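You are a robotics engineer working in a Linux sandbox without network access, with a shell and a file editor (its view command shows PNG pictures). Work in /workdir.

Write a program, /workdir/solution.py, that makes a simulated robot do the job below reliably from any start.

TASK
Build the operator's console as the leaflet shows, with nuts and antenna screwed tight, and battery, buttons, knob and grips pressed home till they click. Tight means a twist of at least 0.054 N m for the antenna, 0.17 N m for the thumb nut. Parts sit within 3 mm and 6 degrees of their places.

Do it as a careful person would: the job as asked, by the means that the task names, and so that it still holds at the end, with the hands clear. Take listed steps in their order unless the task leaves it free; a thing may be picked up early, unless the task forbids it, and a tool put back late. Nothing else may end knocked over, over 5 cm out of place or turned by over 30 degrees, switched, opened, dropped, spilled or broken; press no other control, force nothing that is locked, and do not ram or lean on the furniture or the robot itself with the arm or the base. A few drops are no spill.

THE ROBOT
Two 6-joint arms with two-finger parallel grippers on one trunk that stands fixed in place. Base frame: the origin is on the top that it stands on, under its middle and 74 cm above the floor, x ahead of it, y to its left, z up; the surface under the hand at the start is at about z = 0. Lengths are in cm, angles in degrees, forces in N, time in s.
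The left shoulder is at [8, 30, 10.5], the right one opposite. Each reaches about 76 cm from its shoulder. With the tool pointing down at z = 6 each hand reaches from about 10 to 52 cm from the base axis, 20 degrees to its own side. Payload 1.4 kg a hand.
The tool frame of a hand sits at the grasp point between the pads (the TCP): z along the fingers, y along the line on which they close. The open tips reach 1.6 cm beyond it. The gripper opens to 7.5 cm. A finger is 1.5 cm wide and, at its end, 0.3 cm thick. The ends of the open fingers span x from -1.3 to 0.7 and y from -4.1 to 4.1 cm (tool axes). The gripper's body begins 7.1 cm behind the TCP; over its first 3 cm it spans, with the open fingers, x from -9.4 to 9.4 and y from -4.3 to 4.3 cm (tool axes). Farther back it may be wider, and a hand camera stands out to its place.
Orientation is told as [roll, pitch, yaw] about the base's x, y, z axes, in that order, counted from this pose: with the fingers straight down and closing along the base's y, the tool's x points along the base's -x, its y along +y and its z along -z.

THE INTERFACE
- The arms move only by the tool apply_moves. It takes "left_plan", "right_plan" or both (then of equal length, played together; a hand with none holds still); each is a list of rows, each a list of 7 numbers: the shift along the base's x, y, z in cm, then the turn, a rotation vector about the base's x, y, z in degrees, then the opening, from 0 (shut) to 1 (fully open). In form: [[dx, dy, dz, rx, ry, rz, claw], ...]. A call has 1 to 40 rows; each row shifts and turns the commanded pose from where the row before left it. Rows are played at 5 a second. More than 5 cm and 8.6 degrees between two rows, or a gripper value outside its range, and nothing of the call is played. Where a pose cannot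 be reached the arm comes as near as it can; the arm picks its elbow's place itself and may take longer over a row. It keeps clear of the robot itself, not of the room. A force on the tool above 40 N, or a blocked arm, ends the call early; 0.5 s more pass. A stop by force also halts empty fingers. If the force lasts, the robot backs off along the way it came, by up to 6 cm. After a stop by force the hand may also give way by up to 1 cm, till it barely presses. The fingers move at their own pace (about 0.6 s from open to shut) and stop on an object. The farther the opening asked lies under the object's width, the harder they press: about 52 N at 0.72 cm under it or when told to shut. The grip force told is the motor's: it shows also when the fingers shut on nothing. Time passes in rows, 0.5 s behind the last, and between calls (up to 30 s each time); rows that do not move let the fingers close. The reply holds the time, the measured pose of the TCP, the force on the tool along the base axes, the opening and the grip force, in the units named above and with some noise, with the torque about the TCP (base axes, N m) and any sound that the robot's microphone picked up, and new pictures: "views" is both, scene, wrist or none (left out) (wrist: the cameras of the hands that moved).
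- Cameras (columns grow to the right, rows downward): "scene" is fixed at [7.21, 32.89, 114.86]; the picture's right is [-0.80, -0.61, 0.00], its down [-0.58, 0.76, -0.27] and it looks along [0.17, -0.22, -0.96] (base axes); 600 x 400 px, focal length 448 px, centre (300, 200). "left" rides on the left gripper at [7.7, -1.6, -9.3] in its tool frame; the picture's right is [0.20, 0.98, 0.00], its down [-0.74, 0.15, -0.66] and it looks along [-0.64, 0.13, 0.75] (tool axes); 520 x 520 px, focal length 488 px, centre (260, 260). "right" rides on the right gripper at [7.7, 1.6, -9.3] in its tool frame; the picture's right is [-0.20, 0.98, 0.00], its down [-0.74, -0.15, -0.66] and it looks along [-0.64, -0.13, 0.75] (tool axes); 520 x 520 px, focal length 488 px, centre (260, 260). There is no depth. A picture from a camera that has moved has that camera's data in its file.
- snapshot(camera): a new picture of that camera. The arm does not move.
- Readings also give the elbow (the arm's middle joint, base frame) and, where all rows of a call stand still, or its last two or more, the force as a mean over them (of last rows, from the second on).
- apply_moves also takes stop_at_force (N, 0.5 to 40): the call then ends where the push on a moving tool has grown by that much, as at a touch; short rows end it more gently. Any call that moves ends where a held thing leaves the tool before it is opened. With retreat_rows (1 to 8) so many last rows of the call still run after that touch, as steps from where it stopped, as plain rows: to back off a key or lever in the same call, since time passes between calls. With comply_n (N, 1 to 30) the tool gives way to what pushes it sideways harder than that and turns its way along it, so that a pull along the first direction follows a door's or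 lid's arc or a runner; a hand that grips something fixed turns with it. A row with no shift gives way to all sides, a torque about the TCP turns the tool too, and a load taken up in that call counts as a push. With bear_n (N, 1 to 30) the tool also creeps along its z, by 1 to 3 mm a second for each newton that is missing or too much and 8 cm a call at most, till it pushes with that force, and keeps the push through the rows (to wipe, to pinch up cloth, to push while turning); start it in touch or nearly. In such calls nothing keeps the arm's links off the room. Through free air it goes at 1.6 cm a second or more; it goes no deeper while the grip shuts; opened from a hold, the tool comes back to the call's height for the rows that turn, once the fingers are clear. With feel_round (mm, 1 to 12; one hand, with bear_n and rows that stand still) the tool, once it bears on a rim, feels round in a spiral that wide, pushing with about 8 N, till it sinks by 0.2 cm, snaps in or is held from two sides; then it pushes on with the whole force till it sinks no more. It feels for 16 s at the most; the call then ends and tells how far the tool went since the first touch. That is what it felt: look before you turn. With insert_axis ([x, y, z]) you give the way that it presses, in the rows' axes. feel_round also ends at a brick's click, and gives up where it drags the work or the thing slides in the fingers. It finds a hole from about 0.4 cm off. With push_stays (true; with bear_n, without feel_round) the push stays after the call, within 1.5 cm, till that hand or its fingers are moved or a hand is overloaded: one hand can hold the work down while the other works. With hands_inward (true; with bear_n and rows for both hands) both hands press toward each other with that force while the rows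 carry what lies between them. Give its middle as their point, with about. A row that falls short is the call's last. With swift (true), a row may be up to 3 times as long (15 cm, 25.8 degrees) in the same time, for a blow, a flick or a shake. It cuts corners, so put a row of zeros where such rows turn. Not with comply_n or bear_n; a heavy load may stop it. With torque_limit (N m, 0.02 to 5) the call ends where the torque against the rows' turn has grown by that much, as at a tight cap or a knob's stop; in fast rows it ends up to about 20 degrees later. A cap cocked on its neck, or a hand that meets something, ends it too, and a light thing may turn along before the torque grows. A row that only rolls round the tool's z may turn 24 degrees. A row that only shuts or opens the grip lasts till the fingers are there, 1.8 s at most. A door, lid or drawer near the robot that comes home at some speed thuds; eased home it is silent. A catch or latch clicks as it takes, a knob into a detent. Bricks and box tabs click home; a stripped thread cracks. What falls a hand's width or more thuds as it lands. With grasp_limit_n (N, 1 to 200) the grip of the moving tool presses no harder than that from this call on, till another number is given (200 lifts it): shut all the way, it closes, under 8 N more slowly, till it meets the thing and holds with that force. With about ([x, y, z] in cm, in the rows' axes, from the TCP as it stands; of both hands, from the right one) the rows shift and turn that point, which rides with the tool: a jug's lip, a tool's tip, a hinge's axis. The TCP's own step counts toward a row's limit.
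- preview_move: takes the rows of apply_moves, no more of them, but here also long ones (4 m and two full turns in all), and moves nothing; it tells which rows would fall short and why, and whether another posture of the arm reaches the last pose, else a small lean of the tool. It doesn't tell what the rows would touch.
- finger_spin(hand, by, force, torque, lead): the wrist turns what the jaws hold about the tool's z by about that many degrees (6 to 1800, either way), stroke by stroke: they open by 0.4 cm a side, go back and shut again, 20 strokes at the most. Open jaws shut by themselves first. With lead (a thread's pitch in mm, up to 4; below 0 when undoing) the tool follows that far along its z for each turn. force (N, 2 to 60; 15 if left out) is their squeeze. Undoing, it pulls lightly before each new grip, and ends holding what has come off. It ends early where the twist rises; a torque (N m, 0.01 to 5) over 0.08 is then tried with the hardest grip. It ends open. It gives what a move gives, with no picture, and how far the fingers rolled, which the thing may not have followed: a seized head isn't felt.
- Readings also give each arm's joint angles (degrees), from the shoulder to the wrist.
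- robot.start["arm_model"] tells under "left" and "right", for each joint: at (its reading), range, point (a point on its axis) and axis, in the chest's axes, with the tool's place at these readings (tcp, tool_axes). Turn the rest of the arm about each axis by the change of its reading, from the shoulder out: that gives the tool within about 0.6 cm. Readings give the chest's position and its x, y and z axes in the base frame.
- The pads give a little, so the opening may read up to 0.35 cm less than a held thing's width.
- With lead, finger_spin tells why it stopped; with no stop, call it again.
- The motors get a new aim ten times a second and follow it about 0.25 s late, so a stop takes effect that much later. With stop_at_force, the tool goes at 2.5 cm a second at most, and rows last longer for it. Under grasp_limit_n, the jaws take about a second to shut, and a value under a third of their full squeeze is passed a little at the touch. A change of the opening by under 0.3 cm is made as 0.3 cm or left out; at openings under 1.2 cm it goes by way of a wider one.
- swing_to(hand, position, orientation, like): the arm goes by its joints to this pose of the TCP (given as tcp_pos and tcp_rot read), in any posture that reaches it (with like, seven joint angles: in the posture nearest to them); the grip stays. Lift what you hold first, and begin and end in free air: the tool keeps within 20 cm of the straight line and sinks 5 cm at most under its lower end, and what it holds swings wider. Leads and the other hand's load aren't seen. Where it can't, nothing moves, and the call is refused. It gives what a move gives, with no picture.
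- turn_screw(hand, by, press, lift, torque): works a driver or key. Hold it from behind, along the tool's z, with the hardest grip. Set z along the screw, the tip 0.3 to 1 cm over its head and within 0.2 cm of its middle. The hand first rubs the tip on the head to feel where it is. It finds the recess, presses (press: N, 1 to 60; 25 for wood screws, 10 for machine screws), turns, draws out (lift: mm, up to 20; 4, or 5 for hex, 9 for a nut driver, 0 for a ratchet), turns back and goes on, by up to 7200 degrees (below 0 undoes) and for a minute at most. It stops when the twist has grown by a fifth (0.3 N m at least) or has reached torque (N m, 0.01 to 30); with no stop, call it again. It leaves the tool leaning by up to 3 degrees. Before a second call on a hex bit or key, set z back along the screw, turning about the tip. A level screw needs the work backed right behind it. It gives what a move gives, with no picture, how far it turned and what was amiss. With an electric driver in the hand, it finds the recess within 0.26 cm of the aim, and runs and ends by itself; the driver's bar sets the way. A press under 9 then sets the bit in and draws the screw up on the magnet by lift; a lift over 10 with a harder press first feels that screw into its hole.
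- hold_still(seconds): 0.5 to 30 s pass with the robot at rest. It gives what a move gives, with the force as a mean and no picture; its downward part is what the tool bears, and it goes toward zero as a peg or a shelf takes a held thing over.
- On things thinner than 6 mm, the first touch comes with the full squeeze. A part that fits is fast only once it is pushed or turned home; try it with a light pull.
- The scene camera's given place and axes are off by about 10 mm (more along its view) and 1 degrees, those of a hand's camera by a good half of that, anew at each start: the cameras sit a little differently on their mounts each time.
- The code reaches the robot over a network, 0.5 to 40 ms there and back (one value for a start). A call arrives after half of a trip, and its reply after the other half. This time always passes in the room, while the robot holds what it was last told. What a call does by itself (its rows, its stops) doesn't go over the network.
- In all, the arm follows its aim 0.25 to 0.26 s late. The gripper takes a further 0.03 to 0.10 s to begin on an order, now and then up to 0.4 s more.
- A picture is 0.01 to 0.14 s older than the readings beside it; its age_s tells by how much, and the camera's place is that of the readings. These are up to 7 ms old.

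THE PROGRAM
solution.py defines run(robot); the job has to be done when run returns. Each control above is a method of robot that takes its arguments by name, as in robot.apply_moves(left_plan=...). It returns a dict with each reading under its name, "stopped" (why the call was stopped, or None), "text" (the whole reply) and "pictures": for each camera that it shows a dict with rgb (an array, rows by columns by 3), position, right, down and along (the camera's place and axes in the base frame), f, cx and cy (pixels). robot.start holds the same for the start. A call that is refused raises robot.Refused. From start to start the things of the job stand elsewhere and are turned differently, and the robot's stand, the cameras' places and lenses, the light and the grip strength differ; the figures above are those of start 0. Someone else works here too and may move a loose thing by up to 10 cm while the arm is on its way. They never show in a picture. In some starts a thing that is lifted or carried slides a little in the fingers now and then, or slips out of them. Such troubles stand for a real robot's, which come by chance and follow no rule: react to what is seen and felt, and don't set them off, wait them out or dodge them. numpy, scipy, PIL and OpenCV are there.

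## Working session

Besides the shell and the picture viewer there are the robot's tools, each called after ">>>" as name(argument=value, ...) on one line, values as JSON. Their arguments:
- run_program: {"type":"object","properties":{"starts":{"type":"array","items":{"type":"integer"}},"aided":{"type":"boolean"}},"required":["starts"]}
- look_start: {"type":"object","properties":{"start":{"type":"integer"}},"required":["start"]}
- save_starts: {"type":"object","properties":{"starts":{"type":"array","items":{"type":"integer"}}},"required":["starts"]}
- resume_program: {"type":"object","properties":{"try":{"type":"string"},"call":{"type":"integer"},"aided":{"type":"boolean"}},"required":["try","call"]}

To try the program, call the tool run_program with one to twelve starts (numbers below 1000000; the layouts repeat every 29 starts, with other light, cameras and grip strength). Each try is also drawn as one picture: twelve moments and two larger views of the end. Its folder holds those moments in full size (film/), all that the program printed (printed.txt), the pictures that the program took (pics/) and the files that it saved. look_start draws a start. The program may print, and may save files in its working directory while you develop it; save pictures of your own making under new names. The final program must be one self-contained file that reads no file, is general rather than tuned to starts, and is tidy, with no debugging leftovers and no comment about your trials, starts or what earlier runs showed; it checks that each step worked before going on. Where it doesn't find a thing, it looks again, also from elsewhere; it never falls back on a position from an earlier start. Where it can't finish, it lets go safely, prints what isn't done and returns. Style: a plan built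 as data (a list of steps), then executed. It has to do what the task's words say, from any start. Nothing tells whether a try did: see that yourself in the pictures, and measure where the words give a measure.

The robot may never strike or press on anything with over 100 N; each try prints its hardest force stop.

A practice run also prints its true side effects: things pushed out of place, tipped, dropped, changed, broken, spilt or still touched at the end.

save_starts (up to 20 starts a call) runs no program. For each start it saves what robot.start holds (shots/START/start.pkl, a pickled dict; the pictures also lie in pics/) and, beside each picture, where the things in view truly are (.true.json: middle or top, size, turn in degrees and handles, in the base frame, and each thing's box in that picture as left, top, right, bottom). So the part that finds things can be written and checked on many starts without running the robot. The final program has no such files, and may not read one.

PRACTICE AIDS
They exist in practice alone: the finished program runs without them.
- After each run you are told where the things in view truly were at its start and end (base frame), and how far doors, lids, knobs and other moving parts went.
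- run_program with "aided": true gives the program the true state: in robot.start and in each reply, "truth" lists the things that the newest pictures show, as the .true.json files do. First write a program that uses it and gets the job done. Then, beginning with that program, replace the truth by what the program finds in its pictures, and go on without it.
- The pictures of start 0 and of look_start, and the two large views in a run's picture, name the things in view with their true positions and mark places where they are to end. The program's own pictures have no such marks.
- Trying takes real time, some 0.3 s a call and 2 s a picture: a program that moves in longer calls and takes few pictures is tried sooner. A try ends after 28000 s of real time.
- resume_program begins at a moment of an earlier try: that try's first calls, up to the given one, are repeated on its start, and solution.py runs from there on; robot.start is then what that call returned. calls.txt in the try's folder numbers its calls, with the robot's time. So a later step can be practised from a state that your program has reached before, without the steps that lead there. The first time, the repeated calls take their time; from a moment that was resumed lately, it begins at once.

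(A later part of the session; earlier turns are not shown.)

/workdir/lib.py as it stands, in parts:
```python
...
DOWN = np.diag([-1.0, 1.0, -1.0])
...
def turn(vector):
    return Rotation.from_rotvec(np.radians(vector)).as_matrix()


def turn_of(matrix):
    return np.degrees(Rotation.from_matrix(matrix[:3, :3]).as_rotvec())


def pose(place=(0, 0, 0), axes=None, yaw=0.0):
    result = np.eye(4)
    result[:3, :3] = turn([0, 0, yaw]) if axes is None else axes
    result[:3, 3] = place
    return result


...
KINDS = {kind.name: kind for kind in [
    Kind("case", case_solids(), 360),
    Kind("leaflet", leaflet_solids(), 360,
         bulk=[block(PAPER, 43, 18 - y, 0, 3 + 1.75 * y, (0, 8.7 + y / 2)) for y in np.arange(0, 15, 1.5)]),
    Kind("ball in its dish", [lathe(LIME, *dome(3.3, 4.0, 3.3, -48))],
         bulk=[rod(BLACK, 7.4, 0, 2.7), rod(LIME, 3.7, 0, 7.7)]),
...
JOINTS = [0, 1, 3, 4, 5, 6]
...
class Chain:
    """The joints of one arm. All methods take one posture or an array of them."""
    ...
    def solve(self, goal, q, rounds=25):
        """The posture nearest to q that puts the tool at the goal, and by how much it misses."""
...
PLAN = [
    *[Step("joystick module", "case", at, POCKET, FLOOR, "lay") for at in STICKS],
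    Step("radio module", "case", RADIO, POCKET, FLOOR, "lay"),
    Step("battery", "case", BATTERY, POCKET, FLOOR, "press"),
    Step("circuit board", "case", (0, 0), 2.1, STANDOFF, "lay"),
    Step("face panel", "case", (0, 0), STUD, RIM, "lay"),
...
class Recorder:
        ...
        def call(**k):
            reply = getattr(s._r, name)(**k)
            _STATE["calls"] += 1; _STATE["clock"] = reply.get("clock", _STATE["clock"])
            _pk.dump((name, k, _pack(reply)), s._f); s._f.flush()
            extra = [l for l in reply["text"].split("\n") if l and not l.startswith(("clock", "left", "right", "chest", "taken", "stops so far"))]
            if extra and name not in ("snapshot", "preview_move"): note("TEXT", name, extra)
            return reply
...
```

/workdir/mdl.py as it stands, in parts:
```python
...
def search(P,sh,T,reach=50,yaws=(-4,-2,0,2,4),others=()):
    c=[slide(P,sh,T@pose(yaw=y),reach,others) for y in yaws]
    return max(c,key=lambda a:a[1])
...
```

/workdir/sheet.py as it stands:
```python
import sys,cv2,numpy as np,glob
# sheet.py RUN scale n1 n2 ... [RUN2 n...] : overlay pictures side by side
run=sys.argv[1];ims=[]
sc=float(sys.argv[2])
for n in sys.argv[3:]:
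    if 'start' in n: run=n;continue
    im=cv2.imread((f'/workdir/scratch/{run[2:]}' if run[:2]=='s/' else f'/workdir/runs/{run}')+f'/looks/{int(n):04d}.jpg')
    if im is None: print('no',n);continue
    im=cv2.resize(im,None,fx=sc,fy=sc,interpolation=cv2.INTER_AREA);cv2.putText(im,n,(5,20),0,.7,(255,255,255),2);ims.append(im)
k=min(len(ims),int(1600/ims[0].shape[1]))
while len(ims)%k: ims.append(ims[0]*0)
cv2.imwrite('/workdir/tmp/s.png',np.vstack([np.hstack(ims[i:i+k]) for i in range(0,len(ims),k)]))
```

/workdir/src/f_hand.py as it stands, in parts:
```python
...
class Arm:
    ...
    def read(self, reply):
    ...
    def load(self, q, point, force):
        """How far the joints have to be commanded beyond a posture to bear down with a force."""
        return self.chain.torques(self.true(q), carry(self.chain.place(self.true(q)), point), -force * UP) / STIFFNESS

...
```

```bash
cd /workdir; python sheet.py 029_start7 0.5 176 179 200 207 214 219; awk '/^\[176 /,/^\[223 /' runs/029_start7/notes.txt | grep -E "LOOK|late|trim" | sed 's/  */ /g; s/\[ /[/g' | cut -c1-120 | head -40
```

```text
[176 274s] late [-0.68 -0.35 -1.64 0.25 -0.05 -0.45] way [1 -1 1 -1 1 1]
[176 274s] LOOK left [30.67 -11.23 10.39] seen ['antenna', 'blue button']
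[177 276s] late [0.79 -1.81 0.93 2.19 0. 0. ] way [-1 -1 1 -1 1 -1]
[178 278s] late [0. 2.26 -0. 0. 0. 0. ] way [0 1 0 0 0 0]
[179 278s] LOOK left [30.72 -11.34 10.18] seen ['antenna', 'ball grip', 'blue button']
[180 279s] late [0.5 -2.45 0.06 1.48 0.84 0.77] way [-1 -1 1 -1 1 -1]
[181 281s] late [0. 2.44 -0. 0. 0. 0. ] way [0 1 0 0 0 0]
[181 281s] trim [10.25 -1.99 -0.03]
[182 283s] late [0. 0. 0. 1.42 2.13 0.8 ] way [0 0 0 -1 1 -1]
[182 283s] trim [9.86 -1.53 -0.25]
[183 284s] late [0. 0. 0. 1.3 2.08 0.81] way [0 0 0 -1 1 -1]
[183 284s] trim [9.54 -1.51 -0.31]
[184 286s] late [0. 0. -0. 1.24 1.99 0.82] way [0 0 0 -1 1 -1]
[184 286s] trim [9.52 -1.49 -0.31]
[185 288s] late [0. 0. 0. 1.28 1.99 0.76] way [0 0 0 -1 1 -1]
[186 288s] LOOK left [30.83 -11.27 10.24] seen ['antenna', 'ball grip', 'blue button']
[187 289s] late [0.27 -2.09 0.53 1.99 -0. 0.62] way [-1 -1 1 -1 -1 -1]
[188 291s] late [0. 2.14 0. 0. 0. 0. ] way [0 1 0 0 0 0]
[188 291s] trim [10.94 -1.23 0.5 ]
[189 293s] late [0. 0. -0. 1.18 2.25 0.74] way [0 0 0 -1 1 -1]
[189 293s] trim [10.54 -1.52 0.04]
[190 294s] late [0. 0. 0. 1.41 2.25 0.67] way [0 0 0 -1 1 -1]
[190 294s] trim [10.38 -1.37 0.17]
[191 296s] late [0. 0. 0. 1.35 2.13 0.74] way [0 0 0 -1 1 -1]
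[191 296s] trim [9.92 -1.26 -0.01]
[192 297s] late [0. 0. -0. 1.1 2.1 0.74] way [0 0 0 -1 1 -1]
[193 297s] LOOK left [30.9 -11.28 10.19] seen ['ball in its dish', 'antenna', 'ball grip']
[194 299s] late [0.49 -2.17 0.61 1.95 0. 0.63] way [-1 -1 1 -1 1 -1]
[195 301s] late [0. 2.3 -0. 0. 0. 0. ] way [0 1 0 0 0 0]
[195 301s] trim [8.67 -2.48 0.04]
[196 302s] late [0. 0. -0. 1.27 1.65 0.74] way [0 0 0 -1 1 -1]
[196 302s] trim [8.29 -2.29 -0.3 ]
[197 304s] late [0. 0. -0. 1.22 1.55 0.7 ] way [0 0 0 -1 1 -1]
[197 304s] trim [8.16 -2.16 -0.22]
[198 306s] late [0. 0. -0. -1.93 1.04 -0.97] way [0 0 0 -1 1 -1]
[198 306s] trim [-2.08 8.27 2.44]
[199 307s] late [0. 0. -0. 1.31 0.93 -0.91] way [0 0 0 1 1 1]
[200 307s] LOOK left [31.76 -12.01 10.43] seen ['antenna', 'ball grip']
[201 309s] late [-0.14 -0.87 0.4 -0.77 -3.28 -0.84] way [-1 -1 1 -1 -1 -1]
[202 310s] late [0. 1.28 -0. 0. 0. 0. ] way [0 1 0 0 0 0]
```

View /workdir/tmp/s.png

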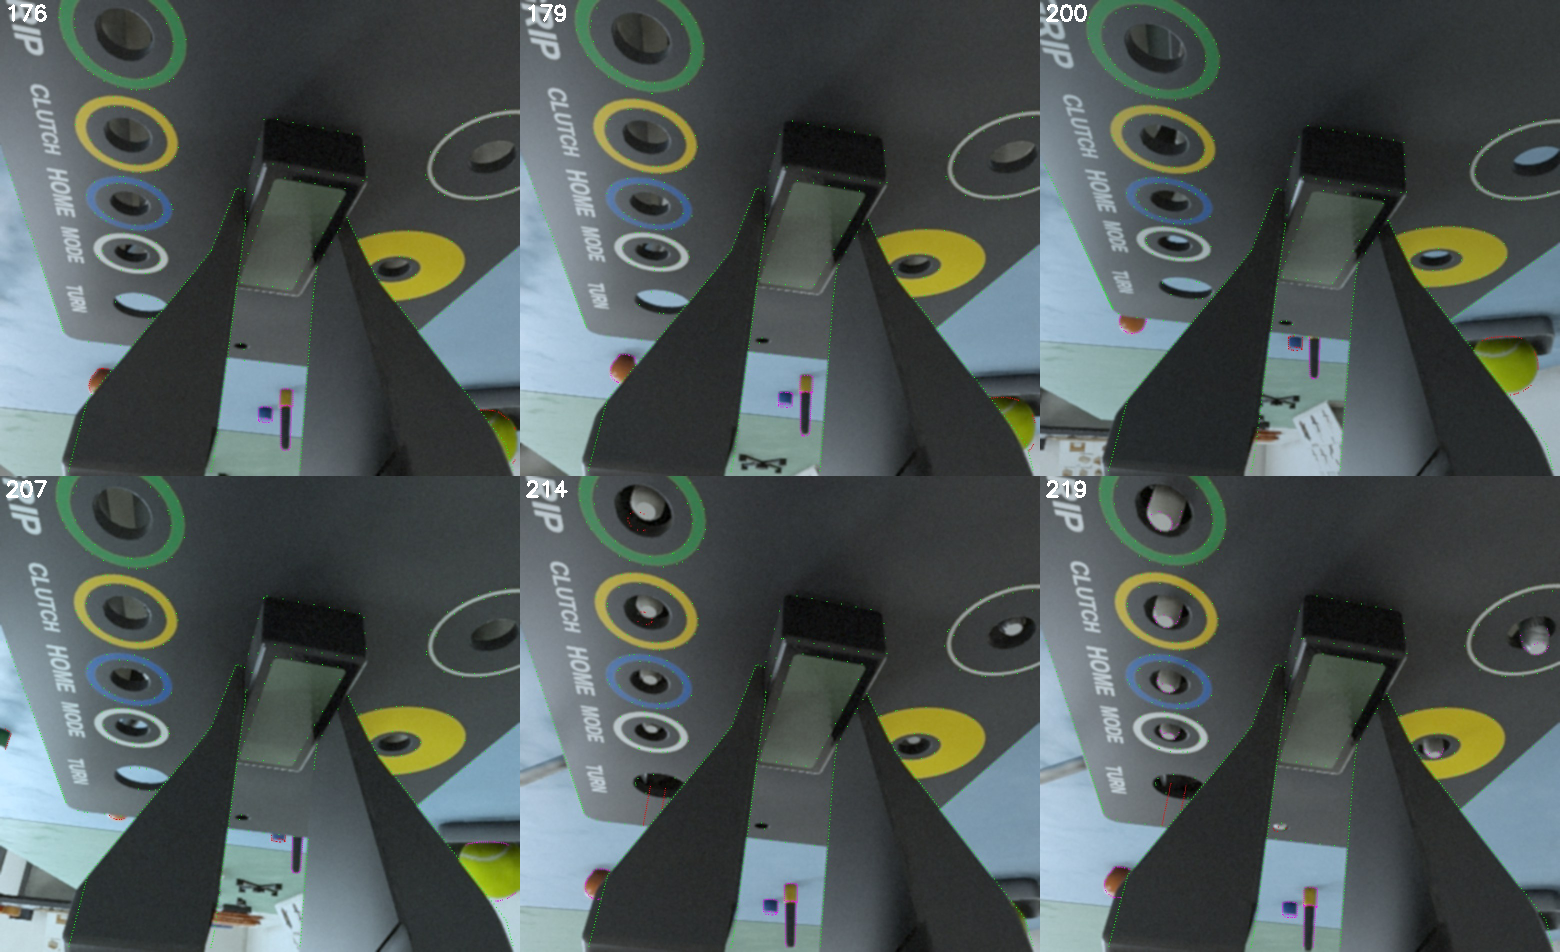

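```bash
cd /workdir; cat > tr.py <<'E'
# tr.py RUN pattern call... : truth at calls
import sys,pickle,re
run=sys.argv[1];pat=sys.argv[2];calls=list(map(int,sys.argv[3:]))
f=open(f'/workdir/runs/{run}/log.pkl','rb');n=int(open(f'/workdir/runs/{run}/notes.txt').read(12)[1:].split()[0])
while True:
    try: name,k,r=pickle.load(f)
    except EOFError: break
    if n in calls:
        print(n,name,'; '.join(f"{t['name'][:9]} {t['centre']} y{t.get('yaw')} t{t.get('tilt')} {t['foot_top_z']}" for t in r.get('truth') or [] if re.search(pat,t['name'])),[r.get(s+'_force') for s in ('left','right')] if 'force' in pat else '')
    n+=1
    if n>max(calls): break
E
python tr.py 029_start7 "case|joy|radio|batt|board|panel" 165 176 186 200 214 219 223; python sheet.py 029_start7 0.75 165 223
```

```text
165 apply_moves circuit b [31.5, -12.0, 3.3] y-90.0 t0 [1.2, 5.3]; face pane [45.2, 17.2, 1.0] y-86.0 t0 [0.0, 1.9]; radio mod [35.9, -19.8, 3.0] y-90.0 t0 [0.7, 5.3]; joystick  [27.5, -20.0, 4.3] y90.0 t0 [0.7, 7.9]; joystick  [27.5, -4.0, 4.3] y91.0 t0 [0.7, 7.9]; battery [35.7, -4.0, 1.9] y-90.0 t0 [0.7, 3.1] 
176 apply_moves circuit b [31.5, -12.0, 3.3] y-90.0 t0 [1.2, 5.3]; face pane [30.4, -11.9, 9.0] y-90.0 t1 [7.9, 10.1]; radio mod [35.9, -19.8, 3.0] y-90.0 t0 [0.7, 5.3]; joystick  [26.1, -20.0, 4.7] y90.0 t25 [0.7, 8.7]; joystick  [27.5, -4.0, 4.3] y91.0 t0 [0.7, 7.9]; battery [35.7, -4.0, 1.9] y-90.0 t0 [0.7, 3.1] 
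186 snapshot circuit b [31.5, -12.0, 3.3] y-90.0 t0 [1.2, 5.3]; face pane [30.5, -12.0, 8.9] y-90.0 t0 [7.9, 10.0]; radio mod [35.9, -19.8, 3.0] y-90.0 t0 [0.7, 5.3]; joystick  [26.2, -20.0, 4.7] y91.0 t24 [0.7, 8.7]; joystick  [27.5, -4.0, 4.3] y90.0 t0 [0.7, 7.9]; battery [35.7, -4.0, 1.9] y-90.0 t0 [0.7, 3.1] 
200 snapshot circuit b [31.5, -12.0, 3.3] y-90.0 t0 [1.2, 5.3]; face pane [31.5, -12.8, 9.1] y-89.0 t3 [7.3, 10.8]; radio mod [35.9, -19.8, 3.0] y-90.0 t0 [0.7, 5.3]; joystick  [26.9, -20.5, 4.8] y90.0 t18 [0.7, 8.9]; joystick  [27.5, -4.1, 4.3] y90.0 t1 [0.7, 8.0]; battery [35.7, -4.0, 1.9] y-90.0 t0 [0.7, 3.1] 
214 snapshot circuit b [31.5, -12.0, 3.3] y-90.0 t0 [1.2, 5.3]; face pane [31.5, -12.0, 5.9] y-90.0 t2 [4.5, 7.3]; radio mod [35.9, -19.8, 3.0] y-90.0 t0 [0.7, 5.3]; joystick  [24.8, -20.0, 4.1] y91.0 t56 [0.7, 7.5]; joystick  [27.5, -4.0, 4.3] y90.0 t0 [0.7, 7.9]; battery [35.7, -4.0, 1.9] y-90.0 t0 [0.7, 3.1] 
219 apply_moves circuit b [31.5, -12.0, 3.3] y-90.0 t0 [1.2, 5.3]; face pane [31.5, -12.0, 5.5] y-90.0 t2 [4.0, 6.9]; radio mod [35.9, -19.8, 3.0] y-90.0 t0 [0.7, 5.3]; joystick  [24.8, -20.0, 4.1] y93.0 t59 [0.7, 7.4]; joystick  [27.5, -4.0, 4.3] y90.0 t0 [0.7, 7.9]; battery [35.7, -4.0, 1.9] y-90.0 t0 [0.7, 3.1] 
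223 apply_moves circuit b [31.5, -12.0, 3.3] y-90.0 t0 [1.2, 5.3]; face pane [31.5, -12.1, 5.5] y-90.0 t3 [4.0, 6.9]; radio mod [35.9, -19.8, 3.0] y-90.0 t0 [0.7, 5.3]; joystick  [24.9, -20.0, 4.1] y92.0 t58 [0.7, 7.4]; joystick  [27.5, -4.0, 4.3] y90.0 t0 [0.7, 7.9]; battery [35.7, -4.0, 1.9] y-90.0 t0 [0.7, 3.1] 
no 165[ WARN:0@0.008] global loadsave.cpp:275 findDecoder imread_('/workdir/runs/029_start7/looks/0165.jpg'): can't open/read file: check file path/integrity
```

View /workdir/tmp/s.png

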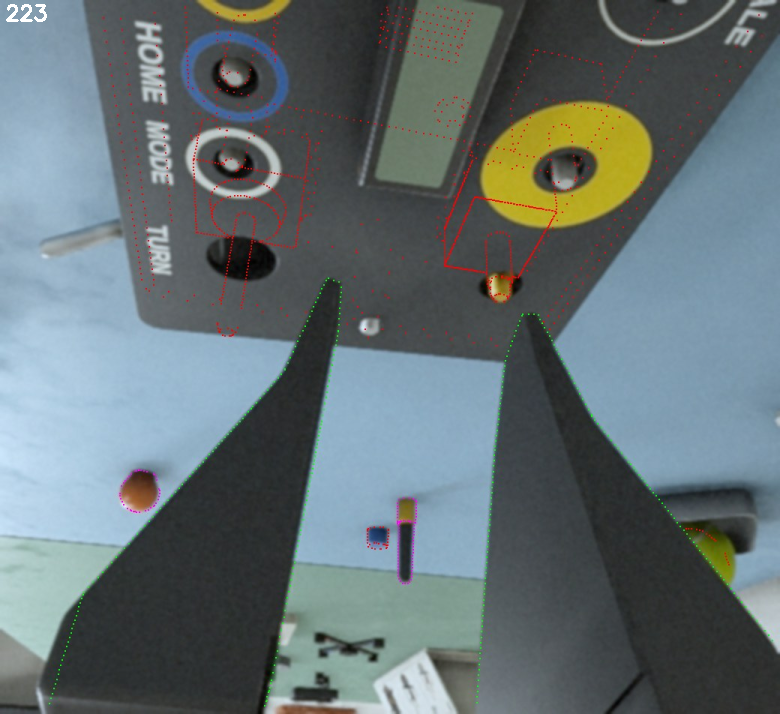

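```bash
cd /workdir; grep -h -E "TEXT|TROUBLE" runs/029_start*/notes.txt | sed 's/^\[[0-9]* [0-9]*s\] //; s/[0-9]\+\(\.[0-9]\+\)\?/N/g' | cut -c1-200 | sort | uniq -c | sort -rn | head -30; echo; grep -E "SLID" runs/029_start*/notes.txt | sed 's/runs.029_start//; s/notes.txt//; s/  */ /g; s/\[ /[/g' | awk '{ if ($5>6) print }' | cut -c1-110 | head -50
```

```text
     73 TEXT apply_moves ['heard: snap']
     14 TROUBLE the arm cannot get there
     13 TEXT apply_moves ['stopped in row N (right hand): the force on the tool passed its limit at N N (the readings are from after the stop); the commanded pose is now the measured one']
     12 TROUBLE no grip suits the dust boot
      7 TROUBLE the dial knob does not click
      6 TROUBLE the thumb nut does not go in
      6 TROUBLE the stop button does not click
      6 TROUBLE the face panel is not where it was
      6 TROUBLE no grip suits the yellow button
      6 TROUBLE no grip suits the joystick module
      6 TROUBLE no grip suits the blue button
      5 TROUBLE the face panel is nowhere to be seen
      4 TROUBLE the yellow button is nowhere to be seen
      4 TROUBLE the fingers have not taken the dial knob properly
      4 TROUBLE the fingers have not taken the blue button properly
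      4 TROUBLE the antenna does not go in
      3 TROUBLE the fingers have not taken the white button properly
      3 TROUBLE the dial knob is not where it was
      2 TROUBLE the yellow button does not click
      2 TROUBLE the white button does not click
      2 TROUBLE the part has moved in the fingers
      2 TROUBLE the joystick module is not where it was
      2 TROUBLE the fingers have not taken the yellow button properly
      2 TROUBLE the fingers have not taken the antenna properly
      2 TROUBLE the blue button does not click
      2 TROUBLE the ball grip is not where it was
      2 TROUBLE no grip suits the thumb nut
      1 TROUBLE there is no free way for the arm
      1 TROUBLE the yellow button is not where it was
      1 TROUBLE the white button does not go in

1/:[191 312s] SLID 29.21 12.37 [0.24 -0.01 -0.59 -0.39 -6.87 -0.1 ]
1/:[192 315s] SLID 29.21 10.18 [-0.08 0.14 -0.03 4.57 1.25 0.69]
10/:[164 265s] SLID 29.21 12.49 [0.02 0.02 -0.63 0.19 -0.29 -0.27]
3/:[96 132s] SLID 8.66 26.76 [0.05 0. -0.69 0.26 -2.23 0.37]
7/:[207 316s] SLID 29.21 9.13 [0.12 0.02 0. 0.54 -4.74 -0.56]
8/:[54 110s] SLID 8.66 23.00 [0. -0.21 -0.75 0.26 0.03 0.07]
8/:[212 314s] SLID 29.21 11.52 [0. -0.02 -0.53 -0.39 -0. -0.1 ]
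```

```bash
cd /workdir; f() { awk "/CHECKPOINT $2 /,/CHECKPOINT $(($2+1)) /" runs/029_start$1/notes.txt | grep -E "${3:-PLAN|GRIP|SUNK|PUSH|TRUTH|GAUGE|SLID|DONE|TROUBLE|TEXT}" | sed 's/  */ /g; s/\[ /[/g' | cut -c1-150 | head -${4:-40}; }; echo 2 yellow; f 2 10; echo 2 knob; f 2 14 "" 30; echo 8 knob; f 8 14
```

```text
2 yellow
[752 1220s] PLAN yellow button 3.63 right [27.43 4.93] lean [-0. -0.] None
[794 1278s] GRIP yellow button right opening 1.68 pad in part [0.07 0.06 0.9 ] off [0.1 -0.16 0.1 2.66 -8.77 -179.76]
[804 1292s] SUNK yellow button [0, 0.55, 0] below entry 0.17 [-0.12 0.65 0.52 -0.22 0.07 2.2 ]
[804 1292s] TRUTH yellow button [26.7 -11. 5.9] -120.00 tilt 5 foot [5.1, 6.7]
[841 1337s] SUNK yellow button [0, 0, 0] below entry 0.61 [-0.08 0.04 0.09 -3.1 -3.33 15.62]
[841 1337s] TRUTH yellow button [27.3 -10.8 5.3] -106.00 tilt 9 foot [4.4, 6.2]
[842 1338s] PUSH 8 [0.12 -0.16 -0.03 -5.78 4.39 -152.43] [0.7, 4.3, 12.8]
[842 1338s] TRUTH yellow button [27.2 -10.8 5.2] -104.00 tilt 10 foot [4.3, 6.1]
[843 1340s] PUSH 14 [0.24 -0.28 -0.12 -6.25 4.96 -150.75] [0.0, 2.6, 17.9]
[843 1340s] TRUTH yellow button [27.2 -10.8 5.2] -103.00 tilt 11 foot [4.3, 6.2]
[844 1341s] PUSH 20 [0.46 -0.48 -0.42 -6.77 5.67 -149.42] [1.1, 2.0, 22.3]
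[844 1341s] TRUTH yellow button [27.2 -10.8 5.3] -101.00 tilt 12 foot [4.3, 6.2]
[844 1341s] TROUBLE the yellow button does not click
[846 1344s] PLAN yellow button 4.48 right [27.25 -10.25] lean [-0. -0.] None
[858 1363s] TROUBLE the fingers have not taken the yellow button properly
[860 1366s] PLAN yellow button 4.50 right [27.17 -10.26] lean [-0. -0.] None
[877 1390s] GRIP yellow button right opening 1.65 pad in part [-0.05 -0.01 0.9 ] off [-0.09 -0.01 0.1 3.6 3.19 164.77]
[878 1391s] TEXT apply_moves ['heard: snap']
[878 1391s] PUSH 8 [0.08 -0.14 -0.09 -0.66 0.84 -158.53] [1.3, 4.1, 13.1]
[878 1391s] TRUTH yellow button [27.3 -10.8 5.3] -87.00 tilt 2 foot [4.5, 6.0]
[881 1395s] GAUGE yellow button edges 0.83 like 0.78 surprise 1.49 share 1.00 [-0.01 -0.06 -0.05 -0.89 -0.46 -0.01]
[881 1395s] TRUTH yellow button [27.3 -10.8 5.3] -87.00 tilt 0 foot [4.6, 6.0]
[881 1395s] DONE yellow button
2 knob
[1085 1668s] PLAN dial knob 3.70 right [23. 4.58] lean [-0. -0.] None
[1124 1723s] TROUBLE the fingers have not taken the dial knob properly
[1126 1726s] PLAN dial knob 3.73 right [22.49 3.44] lean [-0. -0.] None
[1170 1780s] GRIP dial knob right opening 1.70 pad in part [0.21 0.05 1. ] off [-0.11 0.18 0.1 2.43 -1.84 -29.93]
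[1211 1834s] SUNK dial knob [0, 0.55, 0] below entry 0.40 [0.09 0.7 0.4 -0.04 0.78 1.4 ]
[1244 1876s] SUNK dial knob [0, 0, 0] below entry 0.69 [0.36 0.14 0.11 0.34 0.05 2.05]
[1245 1878s] PUSH 8 [-0.18 -0.54 0.02 -0.64 0.89 -135.74] [-0.3, 3.2, 15.6]
[1246 1879s] PUSH 14 [-0. -0.76 -0.13 -0.89 1.99 -133.67] [0.9, 2.1, 19.4]
[1247 1881s] PUSH 20 [0.04 -0.89 -0.26 -1.35 3.38 -131.43] [0.3, 3.1, 23.4]
[1247 1881s] TROUBLE the dial knob does not click
[1248 1882s] TEXT apply_moves ['stopped in row 1 (right hand): the force on the tool passed its limit at 40 N (the readings are from after the stop); 
[1249 1882s] PLAN dial knob 4.78 right [35.83 -8.67] lean [-0. -0.] None
[1250 1889s] TROUBLE the dial knob is not where it was
[1281 1980s] PLAN dial knob 7.46 right [23.91 0.31] lean [-0. -0.] None
[1283 1989s] TROUBLE the dial knob is not where it was
[1314 2082s] PLAN dial knob 12.28 right [39.55 -23.71] lean [-16. -0.] None
[1315 2086s] TROUBLE the dial knob is not where it was
[1390 2313s] TROUBLE the dial knob is nowhere to be seen
8 knob
[895 1402s] PLAN dial knob 3.61 left [26.5 29.7] lean [-0. -0.] None
[909 1421s] GRIP dial knob left opening 2.05 pad in part [0.05 0.01 1.23] off [-0.05 0. -0.13 -0.49 -0.53 -0.57]
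[919 1438s] SUNK dial knob [0, 0.55, 0] below entry 0.22 [0.07 0.61 0.58 -1.61 -0.33 -0.86]
[944 1470s] SUNK dial knob [0, 0, 0] below entry 0.66 [-0.02 -0.05 0.14 -6.95 -1. -0.78]
[945 1472s] PUSH 8 [0.04 -0.01 -0.07 -7.05 2.73 -60.75] [-3.5, 4.0, 10.7]
[946 1473s] PUSH 14 [0.13 -0. -0.18 -7.32 2.64 -60.73] [-3.0, 3.6, 17.8]
[947 1474s] PUSH 20 [0.15 -0.01 -0.33 -7.74 2.73 -60.71] [-0.8, 1.1, 23.3]
[947 1474s] TROUBLE the dial knob does not click
[949 1477s] PLAN dial knob 4.96 left [35.32 1.08] lean [-0. -0.] None
[961 1494s] GRIP dial knob left opening 2.08 pad in part [-0.01 0.04 1.01] off [0.01 0.06 0.09 1.23 -0.15 -1.57]
[962 1496s] TEXT apply_moves ['heard: snap']
[962 1496s] PUSH 8 [-0.02 0.05 -0.09 -0.37 -0.09 -61.34] [-2.1, 2.4, 10.8]
[965 1499s] GAUGE dial knob edges 0.71 like 0.58 surprise 5.64 share 1.00 [0.04 -0.04 0.3 0.16 -3.89 -0.44]
[965 1499s] DONE dial knob
```

```bash
cd /workdir; awk '/^\[752 /,/^\[795 /' runs/029_start2/notes.txt | grep -E "LOOK|late|trim|home|settle|track yellow" | sed 's/  */ /g; s/\[ /[/g' | cut -c1-130 | head -70
```

```text
[752 1220s] late [-0. -0.57 0.58 0.79 0. -0. ] way [-1 -1 -1 1 0 -1]
[752 1220s] LOOK right [27.08 -8.12 12.95] seen ['face panel', 'circuit board', 'joystick module', 'antenna', 'thumb nut']
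[753 1227s] late [-0.72 1.39 -2.65 -0.63 -0.24 -2.07] way [1 1 1 -1 1 -1]
[753 1227s] track yellow button 0.00 edges 0.82 like 0.63 surprise 2.34 share 1.00 bare 0.00 [-0.1 0.02 -0.24] True
[753 1227s] LOOK right [26.79 4.49 8.31] seen ['face panel', 'dust boot', 'ball grip', 'yellow button', 'dial knob']
[753 1227s] home 17.32 over 6.31 tilt 10.19
[754 1229s] late [-0. 1.24 -2.65 -1.43 0. 0.9 ] way [1 1 1 -1 -1 1]
[755 1230s] late [0. -0. -0. 0. 0. 0.] way [0 -1 0 0 0 0]
[756 1230s] track yellow button 0.00 edges 0.74 like 0.54 surprise 4.25 share 1.00 bare 0.00 [-0.05 0.01 -0.15] True
[756 1230s] LOOK right [27.11 4.84 3.61] seen ['face panel', 'dust boot', 'yellow button']
[756 1230s] home 5.72 over 1.61 tilt 0.45
[757 1232s] late [0. 1.14 -0. 0. 0. 0. ] way [0 1 0 0 0 0]
[757 1232s] trim [6.08 7.26 -0. ]
[758 1234s] late [0. -0. -0. -0.74 0.02 0. ] way [0 0 0 -1 1 0]
[758 1234s] trim [-0.25 -0.68 -0. ]
[759 1234s] track yellow button 0.00 edges 0.71 like 0.46 surprise 2.86 share 1.00 bare 0.00 [-0.09 0.02 -0.15] True
[759 1234s] LOOK right [27.47 5.15 2.81] seen ['face panel', 'dust boot', 'thumb nut', 'yellow button']
[759 1234s] home 1.14 over 0.81 tilt 2.85
[759 1234s] trim [-0.1 -1.13 -0. ]
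[760 1235s] late [0. 0. -0. 0.83 -0. 0. ] way [0 0 0 1 0 0]
[760 1235s] trim [-0.29 -1.08 -0. ]
[761 1237s] late [0. 0. -0. 0.77 0. 0. ] way [0 0 0 1 0 0]
[761 1237s] trim [-0.41 -1.32 -0. ]
[762 1238s] late [0. 0. -0. 0.75 0. 0. ] way [0 0 0 1 0 0]
[762 1238s] trim [0.36 0.31 -0. ]
[763 1238s] track yellow button 0.00 edges 0.70 like 0.40 surprise 2.87 share 1.00 bare 0.00 [-0.12 0.03 -0.18] True
[763 1238s] LOOK right [27.32 4.84 1.97] seen ['face panel', 'dust boot', 'thumb nut', 'yellow button']
[763 1238s] home 0.72 over -0.03 tilt 3.58
[764 1240s] late [0. -1.08 -0. -0. 0. 0. ] way [0 -1 0 0 0 0]
[764 1240s] trim [1.12 1.12 -0. ]
[765 1242s] late [0. 0. -0. -0.83 0.08 0. ] way [0 0 0 -1 1 0]
[765 1242s] trim [0.78 1.09 -0. ]
[766 1243s] late [0. 0. -0. -0.45 -0. 0. ] way [0 0 0 -1 0 0]
[766 1243s] trim [-0.79 -1.57 -0. ]
[767 1244s] late [0. 0. -0. 0.45 0. 0. ] way [0 0 0 1 0 0]
[767 1244s] trim [0.64 1.47 -0. ]
[768 1246s] late [0. 0. -0. -0.3 -0. 0. ] way [0 0 0 -1 0 0]
[769 1246s] track yellow button 0.00 edges 0.71 like 0.43 surprise 3.60 share 1.00 bare 0.00 [-0.12 0.02 -0.19] True
[769 1246s] LOOK right [27.42 4.91 2.68] seen ['face panel', 'dust boot', 'thumb nut', 'yellow button']
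[769 1246s] home 0.75 over 0.68 tilt 5.04
[770 1248s] late [0. 1.25 2.5 0.61 0.25 0.67] way [-1 1 -1 1 -1 1]
[770 1248s] trim [5.33 6.09 -0. ]
[771 1249s] late [0. -0. 0. -0.72 -0.26 0. ] way [0 0 0 -1 1 0]
[771 1249s] trim [-2.58 -3.7 -0. ]
[772 1251s] late [0. 0. -0. 0.19 0.15 0. ] way [0 0 0 1 -1 0]
[772 1251s] trim [0.1 1.31 -0. ]
[773 1252s] late [0. 0. -0. -0.36 -0.06 0. ] way [0 0 0 -1 -1 0]
[773 1252s] trim [0.75 1.19 -0. ]
[774 1254s] late [0. 0. -0. -0.37 0. 0. ] way [0 0 0 -1 0 0]
[775 1254s] track yellow button 0.00 edges 0.71 like 0.39 surprise 3.10 share 1.00 bare 0.00 [-0.12 0.02 -0.18] True
[775 1254s] LOOK right [27.28 4.75 1.75] seen ['face panel', 'thumb nut', 'yellow button']
[775 1254s] home 1.40 over -0.25 tilt 2.14
[776 1256s] late [0. -0.97 -0. 0. 0. 0. ] way [0 -1 0 0 0 0]
[776 1256s] trim [0.88 0.65 -0. ]
[777 1257s] late [0. 0. -0. -0.26 -0.11 0. ] way [0 0 0 -1 1 0]
[777 1257s] trim [0.94 2.82 -0. ]
[778 1259s] late [0. 0. -0. -0.13 0. 0. ] way [0 0 0 -1 0 0]
[778 1259s] trim [0.11 1.03 -0. ]
[779 1260s] late [0. 0. -0. -0.05 0. 0. ] way [0 0 0 -1 0 0]
[779 1260s] trim [0.99 2.88 -0. ]
[780 1262s] late [0. 0. -0. 0.06 0. 0. ] way [0 0 0 -1 0 0]
[781 1262s] track yellow button 0.00 edges 0.71 like 0.43 surprise 2.91 share 1.00 bare 0.00 [-0.12 0.03 -0.18] True
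[781 1262s] LOOK right [27.37 4.71 2.7 ] seen ['face panel', 'dust boot', 'thumb nut', 'yellow button']
[781 1262s] home 3.07 over 0.70 tilt 3.33
[781 1262s] trim [0.75 2.98 -0. ]
[782 1264s] late [0. 0. -0. 0.09 0.02 0. ] way [0 0 0 -1 -1 0]
[782 1264s] trim [1.15 2.58 -0. ]
[783 1265s] late [0. 0. -0. 0.07 0. 0. ] way [0 0 0 -1 0 0]
[783 1265s] trim [0.97 2.15 -0. ]
[784 1267s] late [0. 0. -0. 0.23 0. 0. ] way [0 0 0 -1 0 0]
```

```bash
cd /workdir; awk '/^\[909 /,/^\[945 /' runs/029_start8/notes.txt | grep -E "held|SLID|home|SUNK|trim" | sed 's/  */ /g; s/\[ /[/g' | cut -c1-130 | head -60
```

```text
[910 1426s] held 1 edges 0.69 like 0.52 surprise 0.14 [-0.01 -0.01 0.01 -0.02 0.24 -0.06]
[910 1426s] held 4 edges 0.71 like 0.52 surprise 0.11 [-0.01 -0.02 0.01 -0.31 0.27 -0.23]
[910 1426s] home 4.82 over 1.57 tilt 3.00
[912 1428s] held 1 edges 0.70 like 0.51 surprise 0.13 [-0.02 -0. 0.01 0.12 0.38 -0.07]
[912 1428s] held 4 edges 0.62 like 0.52 surprise 2.46 [-0.02 0.01 0.05 1.92 -1.78 0.06]
[912 1428s] home 3.48 over 0.92 tilt 0.27
[912 1428s] trim [-1.55 3.12 0. ]
[913 1430s] trim [3.15 -2.93 0. ]
[914 1431s] trim [2.53 -2.18 0. ]
[915 1433s] trim [1.49 -1.16 0. ]
[917 1434s] held 1 edges 0.68 like 0.51 surprise 0.10 [-0.01 -0. 0.01 0.11 0.3 -0.07]
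[917 1434s] held 4 edges 0.60 like 0.51 surprise 0.65 [-0.01 -0.04 0.06 -0.13 -3.12 -0.37]
[917 1434s] home 0.43 over 0.94 tilt 1.05
[919 1438s] held 1 edges 0.72 like 0.49 surprise 0.19 [0.01 -0.01 -0.01 -0.05 0.25 -0.11]
[919 1438s] held 4 edges 0.66 like 0.49 surprise 0.59 [0.03 -0.03 0.03 -0.15 -3.52 -0.53]
[919 1438s] SUNK dial knob [0, 0.55, 0] below entry 0.22 [0.07 0.61 0.58 -1.61 -0.33 -0.86]
[920 1439s] home 5.97 over 0.43 tilt 1.74
[921 1439s] held 1 edges 0.70 like 0.49 surprise 0.12 [0. -0. -0.01 0.01 0.28 -0.09]
[921 1439s] held 4 edges 0.64 like 0.49 surprise 0.60 [0.02 -0.04 0.04 -0.29 -3.41 -0.44]
[921 1439s] home 5.67 over 0.24 tilt 1.69
[922 1441s] trim [-3.8 3.95 0. ]
[923 1442s] trim [2.83 -1.38 0. ]
[924 1444s] trim [0.5 0.26 0. ]
[925 1445s] trim [0.01 0.85 0. ]
[927 1447s] held 1 edges 0.72 like 0.50 surprise 0.24 [0.01 -0.01 -0. -0.11 0.13 -0.06]
[927 1447s] held 4 edges 0.64 like 0.50 surprise 0.53 [0.02 -0.02 0.04 0.51 -3.27 -0.37]
[927 1447s] home 2.08 over 0.71 tilt 3.88
[927 1447s] trim [1.54 -1.4 0. ]
[928 1449s] trim [0.01 0.79 0. ]
[929 1450s] trim [0.65 -1.28 0. ]
[930 1452s] trim [1.02 0.54 0. ]
[932 1453s] held 1 edges 0.72 like 0.51 surprise 0.13 [0. -0.01 -0. 0.01 0.16 -0.08]
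[932 1453s] held 4 edges 0.63 like 0.51 surprise 0.57 [0.01 -0.03 0.06 0.21 -3.96 -0.16]
[932 1453s] home 1.18 over 1.21 tilt 4.13
[933 1455s] trim [0.45 0.73 0. ]
[934 1457s] trim [-1.17 2.17 0. ]
[935 1458s] trim [1.65 -0.76 0. ]
[936 1460s] trim [0.13 0.37 0. ]
[937 1460s] held 1 edges 0.74 like 0.50 surprise 0.11 [0. -0.01 -0. 0.03 0.21 -0.09]
[937 1460s] held 4 edges 0.63 like 0.49 surprise 0.75 [-0.01 -0.03 0.09 0.3 -4.05 -0.19]
[937 1460s] home 0.74 over 0.25 tilt 4.69
[938 1461s] trim [-0. 0.93 0. ]
[939 1463s] trim [0.23 -1.11 0. ]
[940 1464s] trim [-1.06 1.28 0. ]
[941 1466s] trim [0.45 -0.12 0. ]
[942 1466s] held 1 edges 0.73 like 0.50 surprise 0.13 [-0.01 -0.01 0.01 -0.01 0.24 -0.06]
[942 1466s] held 4 edges 0.63 like 0.50 surprise 0.35 [0.03 -0.03 0.03 0.09 -3.31 -0.25]
[942 1466s] home 0.25 over 1.04 tilt 5.38
[944 1470s] held 1 edges 0.77 like 0.43 surprise 1.02 [0.05 -0.01 -0.05 -0.29 -0.26 -0.08]
[944 1470s] SUNK dial knob [0, 0, 0] below entry 0.66 [-0.02 -0.05 0.14 -6.95 -1. -0.78]
```

```bash
cd /workdir; cat > t38.py <<'E'
import os;os.environ['NOTES']='/dev/null'
exec(open('/workdir/lib.py').read())
import sys
class R:
    start={};Refused=Exception
def load(run,k):
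    class U(_pk.Unpickler):
        def persistent_load(s, k): return KINDS[k[1]] if k[0] == "kind" else PLAN[k[1]] if k[0] == "step" else globals()[k[1]]
    return U(open(f'/workdir/runs/{run}/ck{k:02d}.pkl','rb')).load()[0]
if __name__=='__main__' and len(sys.argv)>1:
  for a in sys.argv[1:]:
    s,k=a.split(':');j=load(f'029_start{s}',int(k))
    for arm in j.arms: print(a,arm.name,'lag+',arm.lag[0],'lag-',arm.lag[1])
E
python t38.py 2:6 2:9 2:10 2:11 2:14 8:9 8:14 4:14 5:14 10:14 12:14; awk '/^\[909 /,/^\[945 /' runs/029_start8/notes.txt | grep -E "late" | sed 's/  */ /g; s/\[ /[/g' | cut -c1-130 | head -40
```

```text
2:6 left lag+ [ 0.03 -0.32 -0.1   0.05  0.13  0.15] lag- [ 0.04  0.89 -0.13  0.33  0.2   0.09]
2:6 right lag+ [-0.02  0.08 -0.41 -0.07  0.02 -0.03] lag- [ 0.06  0.24  0.55  0.05 -0.05  0.09]
2:9 left lag+ [ 0.03 -0.32 -0.02  0.05  0.12  0.16] lag- [ 0.01  0.79 -0.13  0.43  0.2   0.09]
2:9 right lag+ [ 0.33  1.03 -1.04 -0.09 -0.14  0.71] lag- [-0.22 -0.34  0.72 -0.03  0.12 -0.03]
2:10 left lag+ [ 0.03 -0.32 -0.02  0.05  0.12  0.16] lag- [ 0.01  0.79 -0.13  0.43  0.2   0.09]
2:10 right lag+ [ 0.58  0.77 -0.79 -0.25 -0.04  1.21] lag- [-0.32 -0.45  0.82  0.43 -0.14 -0.03]
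2:11 left lag+ [ 0.03 -0.32 -0.02  0.05  0.12  0.16] lag- [ 0.01  0.79 -0.13  0.43  0.2   0.09]
2:11 right lag+ [ 0.54  1.74 -1.38 -0.13  0.04  2.  ] lag- [-0.21 -1.38  1.28  0.47 -0.07 -0.23]
2:14 left lag+ [ 0.03 -0.32 -0.02  0.05  0.12  0.16] lag- [ 0.01  0.79 -0.13  0.43  0.2   0.09]
2:14 right lag+ [ 1.21  1.42 -0.92 -0.03  1.08  3.23] lag- [-0.38 -1.25  1.4   1.42  0.18 -0.33]
8:9 left lag+ [ 0.06 -0.16 -0.46  0.16 -0.35 -0.17] lag- [ 0.02  0.44  0.35 -0.04  0.22  0.  ]
8:9 right lag+ [-0.09 -0.23 -0.23  0.45 -0.05  0.31] lag- [-0.08  0.47  0.29  0.03 -0.04  0.02]
8:14 left lag+ [-0.08 -0.39 -0.34 -0.08  0.31 -0.54] lag- [ 0.39  1.01 -0.05  0.3  -0.11  0.18]
8:14 right lag+ [-0.15 -0.52 -0.38  0.75 -0.03  0.8 ] lag- [ 0.07  0.35  0.43 -0.03 -0.19 -0.33]
4:14 left lag+ [-0.26  0.14  0.5  -0.59 -0.06 -0.29] lag- [ 0.28  0.49 -0.38  0.83 -0.07  0.19]
4:14 right lag+ [-0.23  0.09 -0.53  0.78  0.1   0.25] lag- [-0.19 -0.2   0.66 -0.23  0.06  0.24]
5:14 left lag+ [-0.09  0.69 -0.39 -0.33 -0.12  0.18] lag- [-0.31 -0.57 -0.06  1.    0.17 -0.05]
5:14 right lag+ [-0.36  0.25 -0.91  0.4   0.3   0.03] lag- [ 0.   -0.42  0.57 -0.6   0.15  0.49]
10:14 left lag+ [-0.42 -0.31 -0.45  0.31  0.14 -0.03] lag- [ 0.45  0.41  0.   -0.13  0.17  0.44]
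10:14 right lag+ [-0.11  0.01 -0.32  0.26 -0.04  0.42] lag- [-0.21  0.13  0.29  0.23 -0.17  0.18]
12:14 left lag+ [ 0.19 -0.19  0.2  -0.32  0.18 -0.04] lag- [-0.52  0.29 -0.33  0.97  0.04  0.14]
12:14 right lag+ [-0.09 -0.41  0.51 -0.76 -0.03  0.19] lag- [-0.07  0.63 -0.36  1.24 -0.04 -0.24]
[910 1426s] late [-0.08 -1.08 -1.35 -0.88 -0.35 0.31] way [1 1 -1 1 -1 -1]
[911 1428s] late [-0. 0.49 1.56 0.73 0. -0. ] way [0 -1 1 -1 1 -1]
[913 1430s] late [0. 0. -0. -0.92 0.16 0. ] way [0 0 0 1 1 0]
[914 1431s] late [0. 0. 0. 0.76 0. 0. ] way [0 0 0 -1 0 0]
[915 1433s] late [0. 0. 0. 0.43 -0. 0. ] way [0 0 0 -1 0 0]
[916 1434s] late [0. -0. 0. -0.02 0. 0. ] way [0 0 0 -1 0 0]
[918 1437s] late [0. 0.72 0. -0. 0. 0. ] way [0 1 0 0 0 0]
[920 1439s] late [0. 0.53 0. -0. 0. 0. ] way [0 -1 0 0 0 0]
[922 1441s] late [0. 0.22 -0. 0. 0. 0. ] way [0 -1 0 0 0 0]
[923 1442s] late [0. -0. 0. -0.76 -0.4 0. ] way [0 0 0 1 -1 0]
[924 1444s] late [0. 0. 0. 0.19 0.17 0. ] way [0 0 0 -1 1 0]
[925 1445s] late [0. -0. 0. 0. 0.17 0. ] way [0 0 0 0 1 0]
[926 1447s] late [0. 0. 0. -0.89 -0.01 0. ] way [0 0 0 1 1 0]
[928 1449s] late [0. -0. 0. 0.15 0.16 0. ] way [0 0 0 -1 1 0]
[929 1450s] late [0. -0. 0. -0.49 -0.1 0. ] way [0 0 0 1 1 0]
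[930 1452s] late [0. 0. 0. 0.63 -0.35 0. ] way [0 0 0 -1 -1 0]
[931 1453s] late [0. 0. 0. 0. 0.34 0. ] way [0 0 0 0 1 0]
[933 1455s] late [-0. -0.61 0. 0. -0. 0. ] way [0 1 0 0 0 0]
[934 1457s] late [0. -0. 0. 0. 0.15 0. ] way [0 0 0 0 1 0]
[935 1458s] late [0. -0. 0. -0.69 0.24 0. ] way [0 0 0 1 1 0]
[936 1460s] late [0. 0. 0. 0.02 0.1 0. ] way [0 0 0 -1 1 0]
[938 1461s] late [0. 0.06 0. 0. -0. 0. ] way [0 -1 0 0 0 0]
[939 1463s] late [0. 0. 0. -0.34 -0.16 0. ] way [0 0 0 1 1 0]
[940 1464s] late [0. -0. 0. 0.2 -0. 0. ] way [0 0 0 -1 -1 0]
[941 1466s] late [-0. 0. 0. -0.31 0. 0. ] way [0 0 0 1 0 0]
[943 1469s] late [0. 0.31 0. -0. 0. 0. ] way [0 1 0 0 0 0]
```

```bash
cd /workdir; cat > t39.py <<'E'
import sys,pickle,numpy as np
import matplotlib;matplotlib.use('Agg');import matplotlib.pyplot as plt
E
python -c "import matplotlib" 2>&1 | tail -1; cat > t39.py <<'E'
import sys;A=sys.argv[1:];sys.argv=sys.argv[:1]
exec(open('/workdir/t38.py').read())
import pickle
def series(run,name):
    f=open(f'/workdir/runs/{run}/log.pkl','rb');n=0;out=[]
    _,_,st=pickle.load(f);ch=Chain(st['arm_model'][name],np.array(st['chest position']))
    def P(r): return pose(r[name+'_tcp_pos'],Rotation.from_euler('xyz',r[name+'_tcp_rot'],degrees=True).as_matrix()@DOWN)
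    cmd=P(st);last=None
    while True:
        try: c,k,r=pickle.load(f)
        except EOFError: break
        n+=1
        if c=='swing_to' and k['hand']==name: cmd=pose(k['position'],Rotation.from_euler('xyz',k['orientation'],degrees=True).as_matrix()@DOWN);out.append((n,'sync'))
        if c=='apply_moves' and name+'_plan' in k:
            for row in k[name+'_plan']: cmd=pose(cmd[:3,3]+row[:3],turn(row[3:6])@cmd[:3,:3])
            ja=np.array(r[name+'_joint angles'])[JOINTS];q=ch.solve(P(r),ja)[0];a=ch.solve(cmd,q)[0]
            out.append((n,q-a,P(r)[:3,3]-cmd[:3,3],turn_of(P(r)[:3,:3]@cmd[:3,:3].T),len(k[name+'_plan'])))
    return out
if A:
  o=series(A[0],A[1]);step=int(A[2]);buf=[]
  for e in o:
    if len(e)==2: print(e);continue
    if len(A)>3 and not int(A[3])<=e[0]<=int(A[4]): continue
    buf.append(e)
    if len(buf)==step: print(buf[0][0],np.mean([b[1] for b in buf],0),np.mean([b[2] for b in buf],0),np.mean([b[3] for b in buf],0),sum(b[4] for b in buf));buf=[]
E
python t39.py 029_start2 right 40 | head -34
```

```text
ModuleNotFoundError: No module named 'matplotlib'
(2, 'sync')
3 [-0.05 -0.34 -0.1  -0.05  0.09  0.04] [0.08 0.12 0.16] [ 0.33 -0.21 -0.11] 220
66 [ 0.05 -0.67  0.06  0.09 -0.15  0.12] [0.02 0.08 0.38] [ 0.34 -0.4  -0.06] 188
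117 [-0.05 -0.35 -0.32  0.26 -0.   -0.02] [ 0.1  -0.01  0.32] [ 0.07 -0.34 -0.01] 208
209 [ 0.23 -0.35  0.26  0.22 -0.03 -0.58] [-0.23 -0.09  0.11] [-0.37  0.15  0.81] 262
257 [ 0.4   0.33  0.4   0.18 -0.07 -1.12] [-0.37 -0.04 -0.36] [-0.55  0.68  1.52] 282
297 [ 0.42  0.04  0.8  -0.13 -0.   -1.4 ] [-0.39 -0.08 -0.36] [-0.47  0.5   1.82] 290
337 [ 0.43 -0.35  1.23 -0.58  0.17 -1.83] [-0.33 -0.1  -0.31] [-0.29  0.09  2.26] 214
377 [ 0.08 -1.09  1.07 -0.09 -0.07 -1.73] [-0.28 -0.19  0.07] [ 0.13 -0.03  1.8 ] 165
425 [-0.04 -0.57  0.83 -0.33 -0.37 -2.52] [-0.25 -0.06 -0.1 ] [0.46 0.03 2.47] 273
465 [-0.28 -0.33  0.62 -0.13 -0.54 -2.85] [-0.24 -0.1  -0.09] [0.56 0.23 2.57] 294
505 [-0.36 -0.9   0.93 -0.19 -0.73 -3.4 ] [-0.29 -0.16  0.02] [ 0.78 -0.03  3.04] 274
545 [-0.29 -0.9   0.96 -0.23 -0.81 -3.78] [-0.32 -0.1   0.02] [ 0.89 -0.02  3.47] 191
585 [-0.31 -1.21  0.76 -0.06 -0.13 -3.02] [-0.2  -0.34  0.33] [ 0.14 -0.42  2.71] 187
632 [-0.31 -0.84  1.12 -0.19 -0.29 -3.63] [-0.33 -0.3  -0.03] [0.33 0.14 3.31] 300
672 [-0.39 -0.6   0.59  0.22 -0.31 -3.92] [-0.38 -0.33  0.07] [0.35 0.29 3.52] 192
715 [-0.54 -1.27  0.55  0.33 -0.17 -2.57] [-0.23 -0.44  0.46] [ 0.4  -0.29  2.03] 208
766 [ 0.09 -1.72  1.8   0.27 -0.08 -2.06] [-0.42 -0.6   0.2 ] [-0.36  0.15  2.16] 184
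815 [-0.29 -2.04  0.71  0.28  0.63 -2.5 ] [ 0.08 -0.43  0.63] [ 0.21 -1.32  2.15] 218
864 [-0.51 -0.61  1.15  0.13  0.35 -2.58] [-0.42 -0.69 -0.22] [-0.52  0.41  2.06] 198
913 [-0.85 -1.28  0.45  0.95  0.24 -3.  ] [-0.38 -0.73  0.3 ] [-0.26 -0.24  2.1 ] 220
963 [-0.73 -1.78  0.94  1.16  0.06 -2.78] [-0.46 -0.79  0.31] [-0.35  0.15  2.05] 199
1014 [-1.7  -1.03  0.08  1.12 -0.17 -3.9 ] [-0.39 -0.7   0.33] [ 0.12 -0.14  2.2 ] 193
1065 [-0.39 -1.23  1.65  0.24 -0.22 -2.32] [-0.45 -0.8  -0.01] [-0.42  0.11  1.91] 216
1112 [ 0.29 -1.55  2.99 -0.24  0.16 -1.53] [-0.53 -1.07 -0.29] [-1.19  0.21  1.81] 185
1161 [-0.19 -0.88  2.17  0.38  0.07 -2.22] [-0.63 -0.85 -0.5 ] [-1.31  0.88  2.01] 181
(1249, 'sync')
1210 [-0.21 -1.75  1.35  0.01  0.4  -2.09] [-0.14 -0.39  0.35] [-0.08 -0.66  1.87] 236
1266 [-0.2  -0.2   0.16  0.06  0.19 -0.23] [-0.06 -0.03 -0.01] [-0.01  0.05 -0.04] 399
1332 [ 0.01  0.14  0.29 -0.14  0.22 -0.13] [ 0.02 -0.03 -0.28] [0.03 0.15 0.08] 366
1393 [-0.19 -0.08  0.29 -0.23 -0.02 -0.3 ] [-0.05 -0.1  -0.11] [-0.07  0.02  0.13] 223
```

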